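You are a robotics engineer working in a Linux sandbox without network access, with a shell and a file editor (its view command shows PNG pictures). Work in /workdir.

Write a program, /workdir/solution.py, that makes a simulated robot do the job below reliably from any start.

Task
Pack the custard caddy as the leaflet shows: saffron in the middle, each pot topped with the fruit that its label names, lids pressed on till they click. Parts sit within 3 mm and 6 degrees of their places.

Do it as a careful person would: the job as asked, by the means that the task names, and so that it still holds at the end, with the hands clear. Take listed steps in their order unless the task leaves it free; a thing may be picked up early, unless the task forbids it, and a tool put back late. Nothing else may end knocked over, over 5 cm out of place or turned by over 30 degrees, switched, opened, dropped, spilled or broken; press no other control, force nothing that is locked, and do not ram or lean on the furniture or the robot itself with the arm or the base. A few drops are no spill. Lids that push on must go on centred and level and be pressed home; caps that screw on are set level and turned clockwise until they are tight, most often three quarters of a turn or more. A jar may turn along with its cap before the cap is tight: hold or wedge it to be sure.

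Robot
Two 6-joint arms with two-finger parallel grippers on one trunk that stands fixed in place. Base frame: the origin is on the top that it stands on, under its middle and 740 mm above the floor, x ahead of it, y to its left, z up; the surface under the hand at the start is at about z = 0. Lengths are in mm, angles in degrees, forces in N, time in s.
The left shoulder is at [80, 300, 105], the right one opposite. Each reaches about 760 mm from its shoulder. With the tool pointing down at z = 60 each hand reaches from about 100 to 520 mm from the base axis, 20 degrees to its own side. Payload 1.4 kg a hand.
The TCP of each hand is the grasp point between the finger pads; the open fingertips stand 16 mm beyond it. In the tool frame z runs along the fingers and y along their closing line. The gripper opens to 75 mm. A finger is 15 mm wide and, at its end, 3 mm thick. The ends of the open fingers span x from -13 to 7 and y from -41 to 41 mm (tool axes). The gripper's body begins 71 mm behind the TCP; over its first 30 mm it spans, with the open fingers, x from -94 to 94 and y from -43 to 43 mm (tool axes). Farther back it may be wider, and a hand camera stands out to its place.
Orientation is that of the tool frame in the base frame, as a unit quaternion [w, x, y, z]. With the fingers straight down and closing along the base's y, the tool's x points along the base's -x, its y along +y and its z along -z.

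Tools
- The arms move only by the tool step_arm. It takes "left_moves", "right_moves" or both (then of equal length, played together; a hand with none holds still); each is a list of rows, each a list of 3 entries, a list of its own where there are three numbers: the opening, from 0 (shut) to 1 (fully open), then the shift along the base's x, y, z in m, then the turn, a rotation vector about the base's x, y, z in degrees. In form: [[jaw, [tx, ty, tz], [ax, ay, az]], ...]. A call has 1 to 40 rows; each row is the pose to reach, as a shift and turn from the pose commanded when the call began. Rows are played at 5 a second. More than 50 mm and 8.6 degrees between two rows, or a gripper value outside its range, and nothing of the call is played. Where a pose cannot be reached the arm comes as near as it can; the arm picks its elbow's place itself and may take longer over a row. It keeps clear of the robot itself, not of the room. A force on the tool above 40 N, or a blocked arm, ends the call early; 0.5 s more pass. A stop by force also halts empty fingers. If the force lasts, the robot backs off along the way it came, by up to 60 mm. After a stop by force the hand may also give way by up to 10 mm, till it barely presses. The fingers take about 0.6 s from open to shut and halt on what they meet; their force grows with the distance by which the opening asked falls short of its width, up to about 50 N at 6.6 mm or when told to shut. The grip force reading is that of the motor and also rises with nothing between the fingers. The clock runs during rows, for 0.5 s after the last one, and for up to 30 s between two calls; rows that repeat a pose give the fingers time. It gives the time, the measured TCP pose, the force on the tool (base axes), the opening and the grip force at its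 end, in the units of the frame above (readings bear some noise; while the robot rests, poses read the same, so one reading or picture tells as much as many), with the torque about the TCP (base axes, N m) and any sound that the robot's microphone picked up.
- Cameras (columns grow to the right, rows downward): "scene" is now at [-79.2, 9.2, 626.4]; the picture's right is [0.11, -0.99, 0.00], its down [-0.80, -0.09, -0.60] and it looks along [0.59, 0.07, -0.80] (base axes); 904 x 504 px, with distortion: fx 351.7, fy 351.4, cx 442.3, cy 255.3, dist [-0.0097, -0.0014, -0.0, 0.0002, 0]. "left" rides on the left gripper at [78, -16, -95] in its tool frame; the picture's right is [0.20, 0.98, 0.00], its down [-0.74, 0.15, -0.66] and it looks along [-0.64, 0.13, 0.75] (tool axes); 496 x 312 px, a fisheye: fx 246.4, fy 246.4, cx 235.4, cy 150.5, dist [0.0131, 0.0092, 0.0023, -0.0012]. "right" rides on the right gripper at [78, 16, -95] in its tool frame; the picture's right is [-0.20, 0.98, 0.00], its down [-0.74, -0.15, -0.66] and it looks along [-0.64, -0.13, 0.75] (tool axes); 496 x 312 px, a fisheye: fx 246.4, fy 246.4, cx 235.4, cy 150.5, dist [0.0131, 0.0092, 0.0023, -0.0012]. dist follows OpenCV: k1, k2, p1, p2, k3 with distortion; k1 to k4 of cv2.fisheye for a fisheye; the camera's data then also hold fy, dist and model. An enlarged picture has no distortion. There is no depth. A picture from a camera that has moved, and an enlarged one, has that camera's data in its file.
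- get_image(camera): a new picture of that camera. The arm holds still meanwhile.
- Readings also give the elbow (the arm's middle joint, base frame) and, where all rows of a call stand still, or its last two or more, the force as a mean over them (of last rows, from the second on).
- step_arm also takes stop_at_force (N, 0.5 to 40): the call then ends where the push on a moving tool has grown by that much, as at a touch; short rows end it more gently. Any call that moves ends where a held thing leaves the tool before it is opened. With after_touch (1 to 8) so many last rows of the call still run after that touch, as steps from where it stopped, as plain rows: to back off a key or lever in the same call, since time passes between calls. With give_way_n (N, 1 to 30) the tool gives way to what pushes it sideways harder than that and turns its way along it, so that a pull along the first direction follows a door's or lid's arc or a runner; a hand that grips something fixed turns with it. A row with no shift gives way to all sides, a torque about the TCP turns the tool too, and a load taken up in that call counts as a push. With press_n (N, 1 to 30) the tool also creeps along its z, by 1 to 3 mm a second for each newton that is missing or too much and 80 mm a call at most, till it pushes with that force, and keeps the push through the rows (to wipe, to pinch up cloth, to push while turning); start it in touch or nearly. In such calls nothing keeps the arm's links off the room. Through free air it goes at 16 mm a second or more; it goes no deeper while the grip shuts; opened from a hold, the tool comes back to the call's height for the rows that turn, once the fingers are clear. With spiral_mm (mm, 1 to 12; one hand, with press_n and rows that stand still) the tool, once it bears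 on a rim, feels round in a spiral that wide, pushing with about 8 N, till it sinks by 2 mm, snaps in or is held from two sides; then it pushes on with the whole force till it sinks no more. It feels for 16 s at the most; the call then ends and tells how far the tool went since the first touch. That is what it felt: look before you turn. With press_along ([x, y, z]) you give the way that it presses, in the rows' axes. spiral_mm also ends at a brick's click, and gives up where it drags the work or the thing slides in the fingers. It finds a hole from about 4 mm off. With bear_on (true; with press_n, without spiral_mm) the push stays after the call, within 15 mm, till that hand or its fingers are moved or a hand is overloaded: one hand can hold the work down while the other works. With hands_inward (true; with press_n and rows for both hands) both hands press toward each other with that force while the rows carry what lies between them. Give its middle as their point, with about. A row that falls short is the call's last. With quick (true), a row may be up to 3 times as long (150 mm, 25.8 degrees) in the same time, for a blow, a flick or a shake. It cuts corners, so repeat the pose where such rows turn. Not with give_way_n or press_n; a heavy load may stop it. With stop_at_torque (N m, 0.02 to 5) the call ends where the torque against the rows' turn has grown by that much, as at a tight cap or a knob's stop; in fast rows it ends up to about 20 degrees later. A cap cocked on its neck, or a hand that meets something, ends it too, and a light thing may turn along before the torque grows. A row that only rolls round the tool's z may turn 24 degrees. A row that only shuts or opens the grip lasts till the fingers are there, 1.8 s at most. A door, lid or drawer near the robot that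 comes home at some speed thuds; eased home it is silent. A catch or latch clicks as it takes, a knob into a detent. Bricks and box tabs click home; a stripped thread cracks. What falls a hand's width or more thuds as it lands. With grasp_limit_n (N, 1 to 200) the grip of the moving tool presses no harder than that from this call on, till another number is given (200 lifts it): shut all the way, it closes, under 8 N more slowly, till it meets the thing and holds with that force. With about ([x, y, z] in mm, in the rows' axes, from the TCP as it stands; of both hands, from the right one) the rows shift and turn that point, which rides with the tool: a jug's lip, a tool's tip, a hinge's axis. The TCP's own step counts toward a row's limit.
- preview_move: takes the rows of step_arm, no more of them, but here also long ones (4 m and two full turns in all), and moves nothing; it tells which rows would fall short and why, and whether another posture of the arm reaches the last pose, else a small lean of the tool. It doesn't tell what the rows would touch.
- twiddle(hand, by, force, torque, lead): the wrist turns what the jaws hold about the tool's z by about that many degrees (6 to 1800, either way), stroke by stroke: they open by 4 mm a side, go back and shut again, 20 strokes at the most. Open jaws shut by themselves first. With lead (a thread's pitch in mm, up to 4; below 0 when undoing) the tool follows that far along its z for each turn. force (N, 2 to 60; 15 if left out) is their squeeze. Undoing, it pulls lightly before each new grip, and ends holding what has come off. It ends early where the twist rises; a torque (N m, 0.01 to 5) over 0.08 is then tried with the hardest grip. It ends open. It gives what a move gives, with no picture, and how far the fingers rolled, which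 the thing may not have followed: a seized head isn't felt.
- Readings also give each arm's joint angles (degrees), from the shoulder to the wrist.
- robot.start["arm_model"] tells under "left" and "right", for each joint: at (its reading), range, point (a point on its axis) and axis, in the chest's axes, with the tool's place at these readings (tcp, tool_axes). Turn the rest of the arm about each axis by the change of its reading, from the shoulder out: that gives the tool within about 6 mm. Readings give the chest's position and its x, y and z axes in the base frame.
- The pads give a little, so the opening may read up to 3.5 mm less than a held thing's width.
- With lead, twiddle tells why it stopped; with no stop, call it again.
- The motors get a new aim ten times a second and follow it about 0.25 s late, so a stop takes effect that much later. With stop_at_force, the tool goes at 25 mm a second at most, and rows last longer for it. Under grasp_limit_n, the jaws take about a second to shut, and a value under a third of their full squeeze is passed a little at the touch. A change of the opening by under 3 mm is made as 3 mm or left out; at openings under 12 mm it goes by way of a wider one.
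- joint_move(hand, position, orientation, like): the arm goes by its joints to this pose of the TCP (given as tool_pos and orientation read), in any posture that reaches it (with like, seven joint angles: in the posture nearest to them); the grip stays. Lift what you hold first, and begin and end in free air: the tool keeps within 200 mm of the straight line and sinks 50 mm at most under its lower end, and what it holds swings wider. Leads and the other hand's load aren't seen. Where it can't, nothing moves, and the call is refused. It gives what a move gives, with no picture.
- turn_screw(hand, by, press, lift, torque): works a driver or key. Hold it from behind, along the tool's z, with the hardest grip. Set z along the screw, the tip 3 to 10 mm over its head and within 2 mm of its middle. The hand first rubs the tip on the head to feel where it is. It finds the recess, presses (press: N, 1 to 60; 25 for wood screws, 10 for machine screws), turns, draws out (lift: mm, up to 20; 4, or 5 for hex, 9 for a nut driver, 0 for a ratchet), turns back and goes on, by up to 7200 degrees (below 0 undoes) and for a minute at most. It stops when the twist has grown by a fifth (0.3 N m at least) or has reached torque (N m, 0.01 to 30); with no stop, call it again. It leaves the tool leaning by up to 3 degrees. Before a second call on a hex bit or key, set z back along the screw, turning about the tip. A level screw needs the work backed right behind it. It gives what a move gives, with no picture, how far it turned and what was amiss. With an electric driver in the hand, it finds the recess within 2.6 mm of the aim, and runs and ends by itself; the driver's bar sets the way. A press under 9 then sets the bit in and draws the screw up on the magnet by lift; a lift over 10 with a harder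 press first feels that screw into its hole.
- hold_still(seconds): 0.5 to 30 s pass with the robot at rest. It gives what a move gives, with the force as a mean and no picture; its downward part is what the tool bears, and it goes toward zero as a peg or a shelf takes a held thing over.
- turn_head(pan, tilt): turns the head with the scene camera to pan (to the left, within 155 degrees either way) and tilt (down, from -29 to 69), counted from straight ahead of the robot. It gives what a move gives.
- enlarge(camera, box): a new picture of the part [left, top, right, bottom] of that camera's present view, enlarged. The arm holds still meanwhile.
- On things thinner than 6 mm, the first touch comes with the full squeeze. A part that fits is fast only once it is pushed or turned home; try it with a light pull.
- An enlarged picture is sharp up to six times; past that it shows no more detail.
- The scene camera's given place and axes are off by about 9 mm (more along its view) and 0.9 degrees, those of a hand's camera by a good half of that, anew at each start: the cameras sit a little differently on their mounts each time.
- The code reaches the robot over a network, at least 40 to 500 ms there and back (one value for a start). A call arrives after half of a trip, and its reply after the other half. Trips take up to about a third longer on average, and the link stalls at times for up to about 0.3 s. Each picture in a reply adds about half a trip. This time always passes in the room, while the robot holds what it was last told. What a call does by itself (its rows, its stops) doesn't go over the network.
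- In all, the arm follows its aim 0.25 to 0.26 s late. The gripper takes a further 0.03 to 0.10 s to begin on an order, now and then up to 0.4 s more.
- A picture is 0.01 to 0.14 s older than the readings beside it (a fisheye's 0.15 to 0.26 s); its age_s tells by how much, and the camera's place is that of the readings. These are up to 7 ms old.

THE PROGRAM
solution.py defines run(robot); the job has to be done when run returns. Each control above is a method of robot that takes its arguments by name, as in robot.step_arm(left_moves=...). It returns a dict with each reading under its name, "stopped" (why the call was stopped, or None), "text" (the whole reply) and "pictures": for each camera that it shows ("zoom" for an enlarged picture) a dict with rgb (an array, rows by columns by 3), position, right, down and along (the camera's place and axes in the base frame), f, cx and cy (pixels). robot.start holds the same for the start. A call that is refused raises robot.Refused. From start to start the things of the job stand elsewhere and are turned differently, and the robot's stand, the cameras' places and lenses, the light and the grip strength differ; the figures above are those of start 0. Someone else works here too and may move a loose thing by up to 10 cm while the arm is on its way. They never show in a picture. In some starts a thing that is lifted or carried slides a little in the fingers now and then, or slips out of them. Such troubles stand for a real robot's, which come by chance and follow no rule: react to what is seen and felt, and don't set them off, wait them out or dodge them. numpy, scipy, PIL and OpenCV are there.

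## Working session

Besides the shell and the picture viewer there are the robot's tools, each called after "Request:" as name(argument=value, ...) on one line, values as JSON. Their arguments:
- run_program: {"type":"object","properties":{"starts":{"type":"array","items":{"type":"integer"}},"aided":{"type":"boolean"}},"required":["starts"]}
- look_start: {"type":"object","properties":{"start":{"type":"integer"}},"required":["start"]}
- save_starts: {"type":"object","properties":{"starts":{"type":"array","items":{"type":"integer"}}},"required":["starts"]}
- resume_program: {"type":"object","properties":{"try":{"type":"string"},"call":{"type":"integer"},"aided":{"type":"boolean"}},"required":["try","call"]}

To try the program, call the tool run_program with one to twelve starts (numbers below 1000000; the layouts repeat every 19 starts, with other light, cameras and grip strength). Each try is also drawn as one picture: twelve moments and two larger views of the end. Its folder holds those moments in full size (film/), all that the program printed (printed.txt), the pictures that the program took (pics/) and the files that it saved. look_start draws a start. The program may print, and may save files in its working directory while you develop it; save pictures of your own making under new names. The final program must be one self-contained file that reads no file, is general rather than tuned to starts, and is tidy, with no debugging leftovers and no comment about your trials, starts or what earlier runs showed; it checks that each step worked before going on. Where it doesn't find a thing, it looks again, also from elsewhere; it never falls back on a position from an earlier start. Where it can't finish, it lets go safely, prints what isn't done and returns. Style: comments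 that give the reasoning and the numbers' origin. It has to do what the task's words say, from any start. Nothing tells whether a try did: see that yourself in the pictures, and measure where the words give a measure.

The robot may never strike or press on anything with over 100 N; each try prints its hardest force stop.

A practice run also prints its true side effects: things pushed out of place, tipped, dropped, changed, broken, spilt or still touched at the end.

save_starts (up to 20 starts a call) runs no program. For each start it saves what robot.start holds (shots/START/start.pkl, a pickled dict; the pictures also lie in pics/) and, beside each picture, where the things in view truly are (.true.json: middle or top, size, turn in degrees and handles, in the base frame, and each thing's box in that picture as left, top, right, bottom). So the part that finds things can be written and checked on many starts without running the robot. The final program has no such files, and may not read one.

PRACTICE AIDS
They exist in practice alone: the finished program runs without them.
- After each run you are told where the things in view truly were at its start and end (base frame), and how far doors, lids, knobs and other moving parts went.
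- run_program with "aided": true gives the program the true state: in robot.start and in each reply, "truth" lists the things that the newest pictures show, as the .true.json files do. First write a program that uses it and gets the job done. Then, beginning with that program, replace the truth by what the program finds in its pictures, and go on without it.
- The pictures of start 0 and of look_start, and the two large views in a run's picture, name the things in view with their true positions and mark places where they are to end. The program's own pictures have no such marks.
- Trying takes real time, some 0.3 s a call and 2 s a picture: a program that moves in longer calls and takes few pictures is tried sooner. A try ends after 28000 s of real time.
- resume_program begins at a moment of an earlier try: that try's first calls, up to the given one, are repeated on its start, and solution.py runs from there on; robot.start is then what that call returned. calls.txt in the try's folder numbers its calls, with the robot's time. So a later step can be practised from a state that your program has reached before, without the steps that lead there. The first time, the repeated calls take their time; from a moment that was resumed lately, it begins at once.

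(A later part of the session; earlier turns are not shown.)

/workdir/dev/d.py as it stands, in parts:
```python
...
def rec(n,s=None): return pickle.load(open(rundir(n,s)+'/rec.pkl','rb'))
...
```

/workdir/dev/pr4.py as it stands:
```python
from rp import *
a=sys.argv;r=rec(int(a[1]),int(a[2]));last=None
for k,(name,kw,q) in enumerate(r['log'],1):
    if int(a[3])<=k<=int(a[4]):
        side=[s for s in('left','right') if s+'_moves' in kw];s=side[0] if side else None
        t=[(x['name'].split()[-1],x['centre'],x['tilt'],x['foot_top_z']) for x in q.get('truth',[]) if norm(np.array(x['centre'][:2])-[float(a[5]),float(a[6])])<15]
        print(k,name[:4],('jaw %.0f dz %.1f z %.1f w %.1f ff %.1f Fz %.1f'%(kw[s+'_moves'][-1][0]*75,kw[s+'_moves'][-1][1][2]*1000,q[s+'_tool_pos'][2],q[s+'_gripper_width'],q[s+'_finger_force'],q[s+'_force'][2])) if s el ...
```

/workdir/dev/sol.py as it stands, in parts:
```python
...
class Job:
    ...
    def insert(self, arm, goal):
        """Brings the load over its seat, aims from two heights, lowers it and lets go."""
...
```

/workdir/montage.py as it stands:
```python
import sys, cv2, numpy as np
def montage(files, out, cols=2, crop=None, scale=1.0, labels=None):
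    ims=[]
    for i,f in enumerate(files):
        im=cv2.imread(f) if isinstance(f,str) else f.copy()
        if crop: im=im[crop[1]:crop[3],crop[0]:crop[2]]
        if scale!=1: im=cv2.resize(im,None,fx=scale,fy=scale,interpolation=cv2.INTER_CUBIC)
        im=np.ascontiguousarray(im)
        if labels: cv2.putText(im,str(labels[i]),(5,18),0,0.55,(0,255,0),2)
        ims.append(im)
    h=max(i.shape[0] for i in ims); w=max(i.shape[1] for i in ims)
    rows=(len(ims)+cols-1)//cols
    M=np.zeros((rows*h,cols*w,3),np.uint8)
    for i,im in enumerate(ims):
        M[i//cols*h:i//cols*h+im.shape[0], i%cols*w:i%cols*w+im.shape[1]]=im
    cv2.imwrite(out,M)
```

```bash
cd /workdir/dev && python3 pr4.py 25 13 484 500 380 -21 | cut -c1-220; echo; python3 pr4.py 25 13 408 424 392 79 | cut -c1-220; ls ../runs/025_start13 | grep -v dbg_ | head -50; tail -5 ../runs/025_start13/printed.txt
```

```text
484 step jaw 0 dz -3.7 z 87.7 w 59.1 ff 6.2 Fz 1.0   [('pot', [380, -21, 38], 0, [11, 64]), ('slice', [383, -22, 63], 0, [55, 71]), ('lid', [380, -21, 86], 0, [64, 107])]
485 step jaw 0 dz 2.7 z 89.0 w 59.1 ff 6.5 Fz 0.4   [('pot', [380, -21, 38], 0, [11, 64]), ('slice', [383, -22, 63], 0, [55, 71]), ('lid', [380, -21, 87], 0, [65, 108])]
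486 step jaw 0 dz 1.2 z 92.1 w 59.1 ff 7.0 Fz -1.7   [('pot', [380, -21, 38], 0, [11, 64]), ('slice', [383, -22, 63], 0, [55, 71]), ('lid', [381, -19, 90], 0, [69, 112])]
487 step jaw 0 dz 1.3 z 91.7 w 59.1 ff 7.1 Fz 0.4   [('pot', [380, -21, 38], 0, [11, 64]), ('slice', [383, -22, 63], 0, [55, 71]), ('lid', [381, -19, 90], 0, [68, 111])]
488 step jaw 0 dz -2.3 z 89.7 w 59.1 ff 6.8 Fz 0.5   [('pot', [380, -21, 38], 0, [11, 64]), ('slice', [383, -22, 63], 0, [55, 71]), ('lid', [380, -21, 88], 0, [66, 109])]
489 step jaw 0 dz -12.3 z 81.5 w 59.1 ff 6.8 Fz 2.0   [('pot', [380, -21, 38], 0, [11, 64]), ('slice', [382, -22, 63], 0, [55, 71]), ('lid', [380, -21, 80], 0, [58, 101])]
490 step jaw 69 dz 0.0 z 79.9 w 69.1 ff 0.0 Fz 1.7 snap  
491 step jaw 69 dz 42.9 z 122.2 w 69.1 ff 0.1 Fz -0.3   
492 enla    
493 enla    
494 step jaw 0 dz 0.0 z 121.4 w 0.1 ff 0.0 Fz -0.4   
495 step jaw 0 dz 13.0 z 132.3 w 0.1 ff 0.1 Fz 0.6   
496 step jaw 0 dz -12.6 z 123.1 w 0.1 ff 0.1 Fz 0.3   
497 step jaw 0 dz -0.4 z 119.9 w 0.1 ff 0.2 Fz 0.4   
498 step jaw 0 dz -38.2 z 117.8 w 0.1 ff 0.0 Fz 10.5   [('pot', [380, -21, 37], 0, [11, 64]), ('slice', [382, -22, 63], 0, [55, 71]), ('lid', [380, -21, 80], 0, [58, 101])]
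499 step jaw 0 dz -14.6 z 117.4 w 0.1 ff 0.0 Fz 15.3   
500 step jaw 0 dz -11.1 z 116.6 w 0.1 ff 0.0 Fz 18.1   

408 step jaw 0 dz 3.6 z 89.2 w 58.3 ff 6.8 Fz -0.9   [('pot', [391, 79, 38], 0, [11, 64]), ('piece', [393, 80, 66], 0, [55, 77]), ('lid', [392, 78, 88], 0, [67, 110])]
409 step jaw 0 dz -8.6 z 81.1 w 58.3 ff 6.1 Fz 0.4   [('pot', [391, 79, 38], 0, [11, 64]), ('piece', [393, 80, 66], 0, [55, 77]), ('lid', [392, 79, 80], 0, [59, 102])]
410 step jaw 69 dz 0.0 z 78.8 w 69.5 ff 0.1 Fz -0.1   [('pot', [391, 79, 38], 0, [11, 64]), ('piece', [393, 80, 66], 0, [55, 77]), ('lid', [392, 79, 80], 0, [58, 101])]
411 step jaw 69 dz 38.4 z 122.1 w 69.5 ff 0.1 Fz -1.7   
412 enla    
413 enla    
414 step jaw 0 dz 0.0 z 122.3 w 0.0 ff 40.0 Fz 0.3   [('pot', [392, 79, 38], 0, [11, 64]), ('piece', [393, 79, 66], 0, [55, 77]), ('lid', [392, 79, 80], 0, [58, 101])]
415 step jaw 0 dz 16.5 z 136.0 w 0.0 ff 40.2 Fz 0.0   
416 step jaw 0 dz -9.9 z 122.9 w 0.0 ff 39.8 Fz 0.7   
417 step jaw 0 dz 3.4 z 125.3 w 0.0 ff 39.8 Fz -1.1   
418 step jaw 0 dz -7.3 z 122.4 w 0.0 ff 40.4 Fz 0.2   
419 step jaw 0 dz -52.9 z 119.3 w 0.0 ff 40.3 Fz 10.7   [('pot', [392, 79, 37], 0, [11, 64]), ('piece', [393, 79, 66], 0, [55, 77]), ('lid', [392, 79, 80], 0, [58, 101])]
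420 step jaw 0 dz -19.9 z 118.2 w 0.0 ff 40.0 Fz 16.2   
421 step jaw 0 dz -15.0 z 117.2 w 0.0 ff 40.3 Fz 19.6   
422 step jaw 0 dz -10.7 z 113.7 w 0.0 ff 39.9 Fz 22.4 snap  [('pot', [392, 79, 37], 0, [11, 64]), ('piece', [393, 80, 66], 0, [55, 77]), ('lid', [392, 79, 79], 0, [57, 100])]
423 step jaw 0 dz 98.5 z 120.9 w 0.0 ff 40.1 Fz 1.6   [('pot', [392, 79, 38], 0, [11, 64]), ('piece', [393, 80, 66], 0, [55, 77]), ('lid', [392, 79, 79], 0, [57, 100])]
424 step jaw 0 dz 52.1 z 177.0 w 0.0 ff 40.0 Fz -0.9   
calls.txt
film
film.png
pics
printed.txt
rec.pkl
solution.py
state_0055.pkl
state_0074.pkl
state_0077.pkl
state_0088.pkl
state_0114.pkl
state_0119.pkl
state_0130.pkl
state_0153.pkl
state_0179.pkl
state_0205.pkl
state_0232.pkl
state_0249.pkl
state_0283.pkl
state_0324.pkl
state_0357.pkl
state_0389.pkl
state_0424.pkl
state_0462.pkl
state_0521.pkl
state_0575.pkl
state_0630.pkl
state_0679.pkl
state_0732.pkl
state_0785.pkl
state_0838.pkl
state_0892.pkl
state_0902.pkl
state_0910.pkl
state_0918.pkl
trace.txt
Starting afresh: the lid doesn't come to sit right.
Starting afresh: the caddy isn't in view.
Starting afresh: the caddy isn't in view.
Starting afresh: the caddy isn't in view.
calls 918 real 1488 cpu 150
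```

```bash
cd /workdir
cat > solution.py <<'EOF'
def run(robot):
    r=robot.hold_still(seconds=1)
    for x in r.get('truth',[]):
        if 'lid' in x['name']: print(x)
EOF
```

```text
(no output)
```

Request:
resume_program(try="025_start13", call=493, aided=true)

```text
start 13: the program ran to its end; ended at 955 s after 1 calls; force stops 0; side effects: none; picture: runs/026_start13/film.png
truly, at the start (base frame, mm): custard caddy middle [334.0, 35.0, 15.0], turned -96.0 degrees; saffron tin middle [219.0, 225.0, 18.0], turned -82.0 degrees; custard pot middle [323.0, 462.0, 27.0], turned 44.0 degrees; custard pot middle [318.0, 298.0, 37.0], turned 95.0 degrees; custard pot middle [223.0, 332.0, 32.0], turned -24.0 degrees; custard pot middle [400.0, 302.0, 37.0], turned 118.0 degrees; ripe strawberry middle [205.0, -207.0, 14.0], turned -137.0 degrees; seedless grape middle [479.0, -129.0, 11.0], turned 33.0 degrees; apple piece middle [192.0, -135.0, 11.0], turned 126.0 degrees; banana slice middle [449.0, 371.0, 18.0], turned 93.0 degrees; dome lid middle [318.0, -271.0, 32.0], turned 90.0 degrees; dome lid middle [325.0, -437.0, 22.0], turned 93.0 degrees; dome lid middle [418.0, -271.0, 32.0], turned 90.0 degrees; dome lid middle [479.0, -420.0, 27.0], turned 173.0 degrees; pot board middle [368.0, 305.0, 5.0], turned -85.0 degrees; lid board middle [368.0, -275.0, 5.0], turned -90.0 degrees
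truly, at the end (base frame, mm): custard caddy middle [334.0, 35.0, 15.0], turned -96.0 degrees; saffron tin middle [337.0, 34.0, 31.0], turned 2.0 degrees; custard pot middle [380.0, -21.0, 38.0], turned -46.0 degrees; custard pot middle [392.0, 79.0, 38.0], turned 64.0 degrees; custard pot middle [292.0, 90.0, 38.0], turned 1.0 degrees; custard pot middle [282.0, -9.0, 38.0], turned 67.0 degrees; ripe strawberry middle [291.0, 88.0, 69.0], turned 123.0 degrees; seedless grape middle [281.0, -11.0, 66.0], turned 16.0 degrees; apple piece middle [393.0, 80.0, 66.0], turned -96.0 degrees; banana slice middle [382.0, -22.0, 63.0], turned 53.0 degrees; dome lid middle [318.0, -271.0, 32.0], turned 90.0 degrees; dome lid middle [292.0, 90.0, 79.0], turned -152.0 degrees; dome lid middle [380.0, -21.0, 80.0], turned 134.0 degrees; dome lid middle [392.0, 79.0, 79.0], turned -98.0 degrees; caddy leaflet middle [629.0, 3.0, 133.0], turned -92.0 degrees; lemon wedge middle [375.0, 213.0, 20.0], turned 180.0 degrees
{'name': 'dome lid', 'centre': [318.0, -271.0, 32.0], 'size': [59.0, 59.0, 43.0], 'yaw': 90.0, 'tilt': 0, 'foot_top_z': [10.0, 53.0]}
{'name': 'dome lid', 'centre': [292.0, 90.0, 79.0], 'size': [59.0, 59.0, 43.0], 'yaw': -152.0, 'tilt': 0, 'foot_top_z': [57.0, 100.0]}
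{'name': 'dome lid', 'centre': [380.0, -21.0, 80.0], 'size': [59.0, 59.0, 43.0], 'yaw': 134.0, 'tilt': 0, 'foot_top_z': [58.0, 101.0]}
{'name': 'dome lid', 'centre': [392.0, 79.0, 79.0], 'size': [59.0, 59.0, 43.0], 'yaw': -98.0, 'tilt': 0, 'foot_top_z': [57.0, 100.0]}
```

```bash
cd /workdir/dev && cat > tmpv.py <<'EOF'
import sys,glob;sys.path.insert(0,'/workdir');import cv2,numpy as np
from montage import montage
fs=[]
for d in sorted(glob.glob('/workdir/runs/02[0-5]_start*')):
    f=[x for x in sorted(glob.glob(d+'/dbg_*_strawberry.jpg'))]
    if f and '024' not in d: fs+=f[:7]
fs=fs[:35]
ims=[cv2.putText(cv2.resize(cv2.imread(f),(256,256),interpolation=cv2.INTER_AREA),f.split('/')[3][:3]+f.split('/')[3][9:]+' '+f.split('dbg_')[1][:-15],(3,14),0,.5,(255,255,0),1) for f in fs]
montage(ims,'/workdir/tmp/m0.png',7);print(len(ims))
EOF
python3 tmpv.py; grep -h strawberry ../runs/025_start*/trace.txt | grep -E "inspect|placed" | cut -c1-220
```

```text
28
246 inspect strawberry sc 0.70 sh 1.00 d [0.3 0.4 0.6] [  -0.    -0.  -107.7] tilt 0
248 inspect strawberry sc 0.61 sh 1.00 d [ 0.2 -1.1  1.1] [  -0.    -0.  -125.3] tilt 0
250 inspect strawberry sc 0.64 sh 1.00 d [ 0.6 -0.3 -2. ] [  -0.    -0.  -133.1] tilt 0
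252 inspect strawberry sc 0.80 sh 1.00 d [-1.7  1.  -0.8] [0.  0.  3.2] tilt 0
260 inspect strawberry sc 0.83 sh 1.00 d [0.8 1.2 1.4] [ 0.   0.  -0.2] tilt 0
277 placed strawberry sc 0.73 sh 1.00 d [ 2.7 -1.1 -0. ] [ 0.   0.  -1.1] tilt 0 (0.73 0.75) TRUE tilt 0 z [55.0, 84.0] local [-50.2 -47.9  69. ] yaw 93 seen [-49.2 -46.8  69.3] yaw 89
279 inspect strawberry sc 0.82 sh 1.00 d [-0.3  1.   0.1] [0.  0.  0.1] tilt 0
282 inspect strawberry sc 0.77 sh 1.00 d [ 0.4 -0.9  0.4] [-0.  -0.   0.9] tilt 0
287 inspect strawberry sc 0.77 sh 1.00 d [-0.5  1.2  0.1] [ 0.   0.  -1.8] tilt 0
302 placed strawberry sc 0.75 sh 1.00 d [ 0.2 -0.9  0. ] [ 0.   0.  -1.3] tilt 0 (0.75 0.73) TRUE tilt 0 z [55.0, 84.0] local [-49.9 -49.9  69. ] yaw 93 seen [-49.1 -49.2  69.4] yaw 89
285 inspect strawberry sc 0.58 sh 1.00 d [ 0.2 -4.7  0.4] [0. 0. 7.] tilt 0
289 inspect strawberry sc 0.62 sh 1.00 d [ 2.   6.3 -0.6] [  0.    0.  124.8] tilt 0
293 inspect strawberry sc 0.54 sh 1.00 d [-0.6 -2.6  0.6] [ 0.   0.  97.3] tilt 0
296 inspect strawberry sc 0.73 sh 1.00 d [-1.3  2.7 -1.4] [0.  0.  3.1] tilt 0
302 inspect strawberry sc 0.82 sh 1.00 d [ 0.4 -0.2  0.5] [0. 0. 3.] tilt 0
324 placed strawberry sc 0.82 sh 0.99 d [-0.9 -1.2 -0. ] [ 0.  0. -1.] tilt 0 (0.82 0.83) TRUE tilt 0 z [55.0, 84.0] local [-48.2 -50.8  69. ] yaw -141 seen [-48.7 -50.4  69.3] yaw 89
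```

View /workdir/tmp/m0.png

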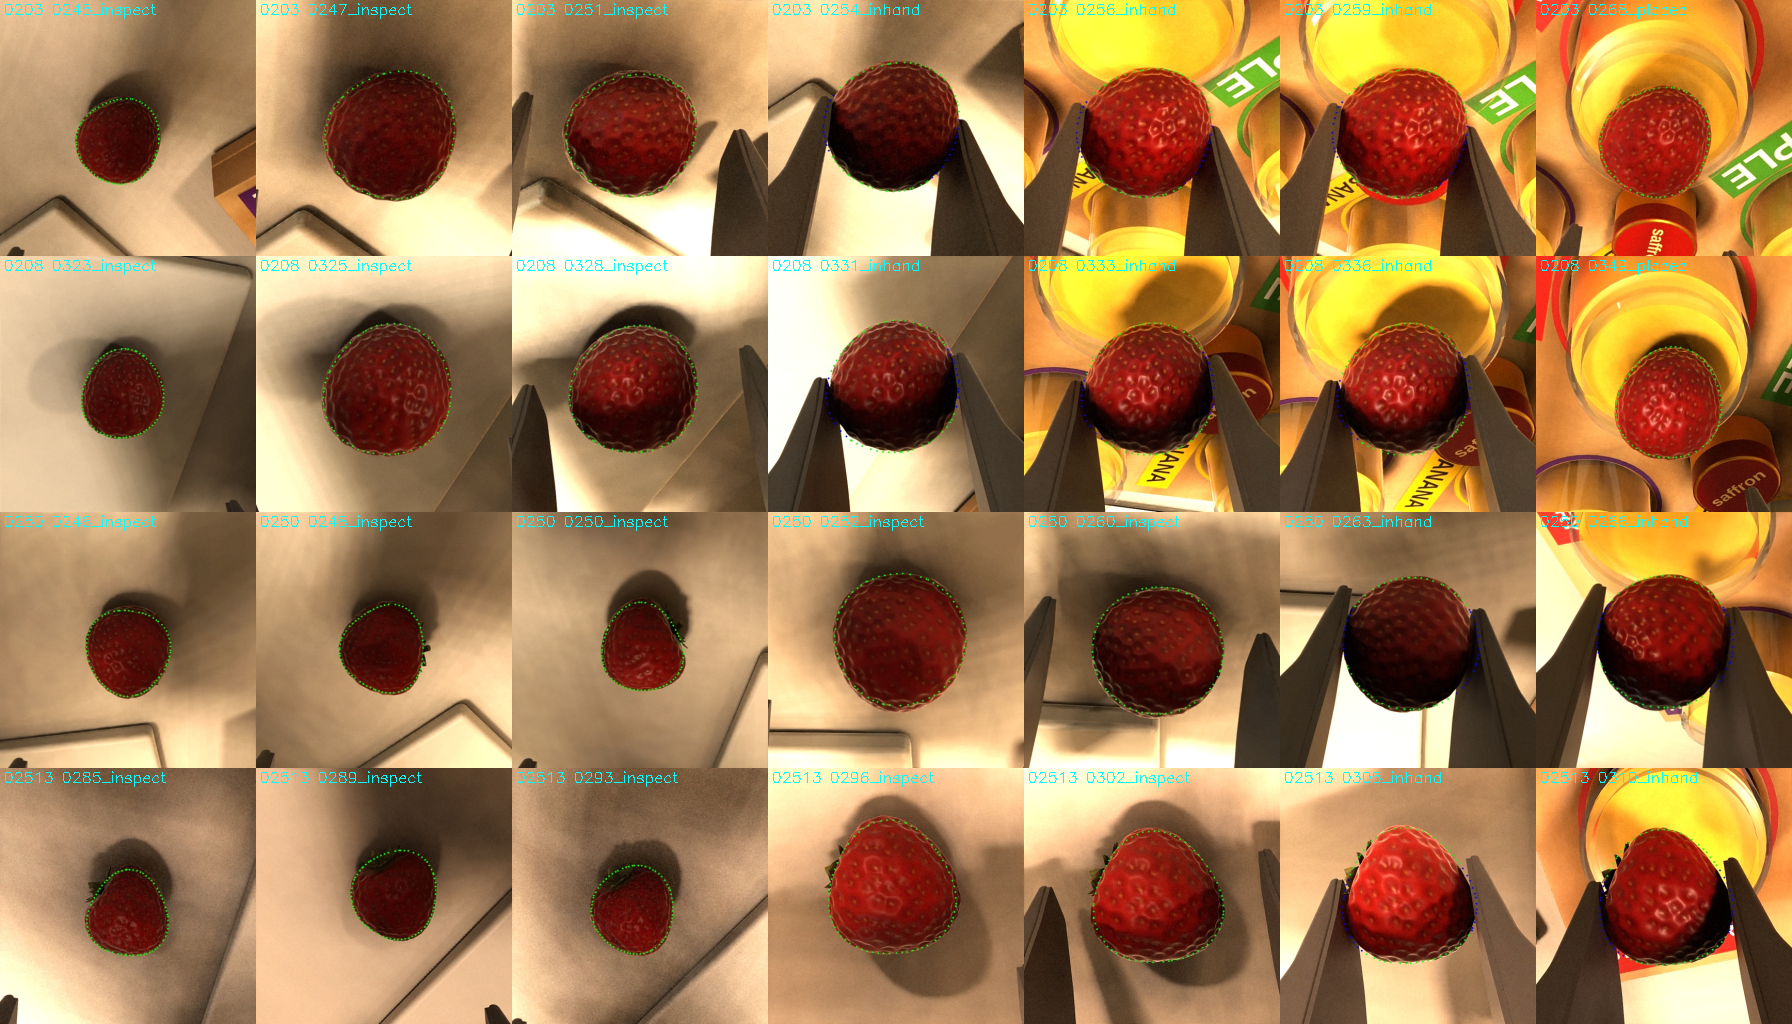

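```bash
cd /workdir/dev && python3 - <<'EOF'
from rp import *
for run,s in ((25,0),(25,13),(25,3),(25,8),(20,3),(20,8)):
    r=rec(run,s);out=[];last={}
    for k,(n,kw,q) in enumerate(r['log'],1):
        if n!='step_arm': continue
        side='left' if 'left_moves' in kw else 'right';j=kw[side+'_moves'][-1][0]*75
        if last.get(side)==0 and j>0 and k<520: out.append('%d:%.1f/%+.1f/%.1f'%(k,j,q[side+'_gripper_width']-j,q[side+'_finger_force']))
        last[side]=j
    print(run,s,' '.join(out))
EOF
awk '$1>=211 && $1<=245' ../runs/025_start3/trace.txt | cut -c1-200; awk '$1>=279 && $1<=310' ../runs/025_start8/trace.txt | cut -c1-200
```

```text
25 0 77:48.0/+0.0/0.1 117:68.0/+0.5/0.1 140:68.0/+0.5/0.1 162:68.0/+0.2/0.0 187:68.0/+0.5/0.0 207:42.0/+0.2/0.2 241:42.0/-0.5/0.1 274:35.0/-0.2/0.0 299:35.0/+0.0/0.1 328:33.5/-0.5/0.0 370:33.5/-0.5/0.0 408:33.5/-0.5/0.0 447:33.5/+0.5/0.0 477:30.0/-0.5/0.0 506:69.0/-0.2/0.0
25 13 73:48.0/-0.5/0.1 111:48.0/-0.1/0.1 150:68.0/-0.4/0.1 176:68.0/+0.2/0.0 202:68.0/+0.2/0.0 229:68.0/-0.5/0.1 248:42.0/-0.5/0.0 280:42.0/+0.4/0.0 321:35.0/-0.4/0.0 354:33.5/+0.3/0.0 386:30.0/+0.1/0.1 410:69.0/+0.5/0.1 425:75.0/+0.0/0.0 448:69.0/-0.2/0.2 463:75.0/-0.2/0.1 490:69.1/+0.0/0.0
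25 3 82:48.0/-0.4/0.0 111:68.0/-0.5/0.0 136:68.0/-0.5/0.1 161:68.0/-0.5/0.0 208:68.0/+0.6/0.0 239:42.0/-2.2/0.1
25 8 84:48.0/+0.0/0.0 102:68.0/+0.2/0.1 136:68.0/+0.2/0.0 162:68.0/+0.2/0.1 190:68.0/+0.2/0.1 212:68.0/+0.2/0.1 243:33.5/-0.4/0.1 276:30.0/+0.4/0.2 301:42.0/-4.6/0.1
20 3 78:48.0/-0.4/0.1 118:68.0/-0.5/0.1 143:68.0/+0.6/0.0 166:68.0/-0.5/0.0 195:68.2/-0.3/0.0 240:42.0/+0.1/0.0 265:35.0/+0.5/0.1 293:33.5/+0.0/0.0 324:30.0/+0.0/0.0 351:69.0/+0.4/0.1 398:69.3/-0.3/0.1 425:75.0/-0.1/0.1 446:69.0/-0.4/0.1 473:75.0/-0.1/0.1 495:69.0/-0.4/0.0
20 8 82:48.0/+0.0/0.2 107:68.0/+0.2/0.0 131:68.0/+0.2/0.0 157:68.0/+0.2/0.0 183:68.0/+0.6/0.1 200:33.5/-0.4/0.0 236:33.5/+0.0/0.1 255:30.0/+0.0/0.0 289:30.0/-0.4/0.0 318:42.0/+0.5/0.1 346:35.0/-0.3/0.1 371:69.0/+0.0/0.0 422:69.0/-0.4/0.0 448:75.0/-0.1/0.1 469:69.3/-0.3/0.1 497:75.0/-0.1/0.1
211 placed pot sc 0.62 sh 1.00 d [-0.3 -0.7  0.1] [-0.1 -0.1 -0. ] tilt 0 (0.62 0.52) TRUE tilt 0 z [11.0, 64.0] local [-48.2 -51.3  38. ] yaw 155 seen [-49.3 -50.3  37.8] yaw -0
211 plan apple apple cost 7.6 left final (True, False, 0) lean 22 at [ 252. -200.   21.]
213 inspect apple sc 0.64 sh 1.00 d [-1.2 -2.4  0.2] [-0.7 -0.5  0.1] tilt 0
215 inspect apple sc 0.81 sh 1.00 d [ 1.7  1.5 -0.2] [ 0.4  0.5 -0.1] tilt 1
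220 before grip [-0.4  1.   0.6] [0.1 0.1 0.2] F [-1.8, 4.7, -1.1] w 56.6   
221 inspect apple sc 0.92 sh 1.00 d [-0.3  0.6  0. ] [0.2 0.3 0.4] tilt 1
222 gripped w 35.5 f 5.7
224 in hand apple sc 0.89 sh 0.75 d [ 0.1 -0.3  0.7] [ 1.2  0.7 -0.1] tilt 2 (0.89 0.90)
226 in hand apple sc 0.76 sh 0.72 d [0.2 0.1 0.7] [0.  1.9 0.1] tilt 1 (0.76 0.76)
227 caddy caddy sc 0.81 sh 0.24 d [1.9 2.  0.3] [ 0.1 -0.1  0.2] tilt 0
229 in hand apple sc 0.86 sh 0.75 d [0.2 0.  0.7] [0.1 1.4 0. ] tilt 1 (0.86 0.85)
230 caddy caddy sc 0.82 sh 0.23 d [-0.6 -0.5 -0.3] [-0.1  0.1 -0.1] tilt 0
237 above [0.2 0.6 0. ] [-0.1  0.1 -0.1] F [1.3, -2.2, -0.3] w 35.5   
238 down [-0.2 -0.2 -1.6] [-0.1 -0.  -0.2] F [-1.0, 0.6, -0.3] w 35.5   
238 down [-0.2 -0.2 -1.6] [-0.1 -0.  -0.2] F [-1.0, 0.6, -0.3] w 35.5   
241 caddy caddy sc 0.83 sh 0.26 d [ 0.1 -0.3  0.2] [-0. -0. -0.] tilt 0
242 placed apple sc 0.34 sh 1.00 d [-5.1 -1.6 -3.8] [ 9.5  5.9 -7.6] tilt 11 (0.14 0.34) TRUE tilt 19 z [52.0, 87.0] local [-37.2  66.9  69. ] yaw -7 seen [-48.3  45.   62.1] yaw -8
242 TROUBLE the apple isn't in its place
279 placed grape sc 0.93 sh 1.00 d [-0.4  0.7  0. ] [ 0.   0.  -1.3] tilt 0 (0.93 0.93) TRUE tilt 0 z [55.0, 77.0] local [ 49.2 -49.4  66. ] yaw 121 seen [ 49.5 -49.4  66.2] yaw 124
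279 plan apple apple cost 8.7 right final (True, False, 0) lean 15 at [ 433. -395.   21.]
281 inspect apple sc 0.64 sh 1.00 d [ 0.2 -1.6  0.7] [0.4 1.  0.5] tilt 1
283 inspect apple sc 0.86 sh 1.00 d [-1.2  0.9 -1.4] [ 0.1  1.  -0. ] tilt 2
286 before grip [ 0.8  0.6 -1.9] [-0.1  0.2 -0.1] F [-0.6, 0.5, 1.0] w 56.6   
287 inspect apple sc 0.81 sh 1.00 d [1.1 0.3 1.6] [0.  0.5 0. ] tilt 2
288 gripped w 35.5 f 4.9
290 in hand apple sc 0.92 sh 0.75 d [0.5 0.1 0.1] [-0.1  1.6  0.5] tilt 4 (0.92 0.96)
293 in hand apple sc 0.90 sh 0.72 d [-0.1  0.5  0.2] [-2.  -0.2  0.3] tilt 0 (0.90 0.95)
294 caddy caddy sc 0.81 sh 0.26 d [-0.5  2.  -0.3] [ 0.3 -0.2  0.2] tilt 0
296 in hand apple sc 0.95 sh 0.72 d [-0.1  0.5  0.1] [-2.3 -0.2  0.3] tilt 1 (0.95 0.96)
297 caddy caddy sc 0.86 sh 0.24 d [ 0.   0.1 -0.2] [ 0. -0.  0.] tilt 0
299 above [-0.4  0.2 -0.2] [ 0.2  0.1 -0.1] F [1.1, -0.8, 0.7] w 35.5   
300 down [-0.  -0.5 -1.1] [ 0.1 -0.   0. ] F [4.3, 3.7, 1.4] w 35.5   
300 down [-0.  -0.5 -1.1] [ 0.1 -0.   0. ] F [4.3, 3.7, 1.4] w 35.5   
303 caddy caddy sc 0.86 sh 0.25 d [ 0.9 -1.1  0.4] [ 0.  -0.  -0.2] tilt 0
304 placed apple sc 0.20 sh 1.00 d [2.9 0.7 0.1] [-0.4 -0.3  2.6] tilt 0 (0.20 0.29) TRUE tilt 1 z [89.0, 111.0] local [-50.1  49.4 100. ] yaw 0 seen [-47.1  50.7  66. ] yaw 3
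304 TROUBLE the apple isn't in its place
```

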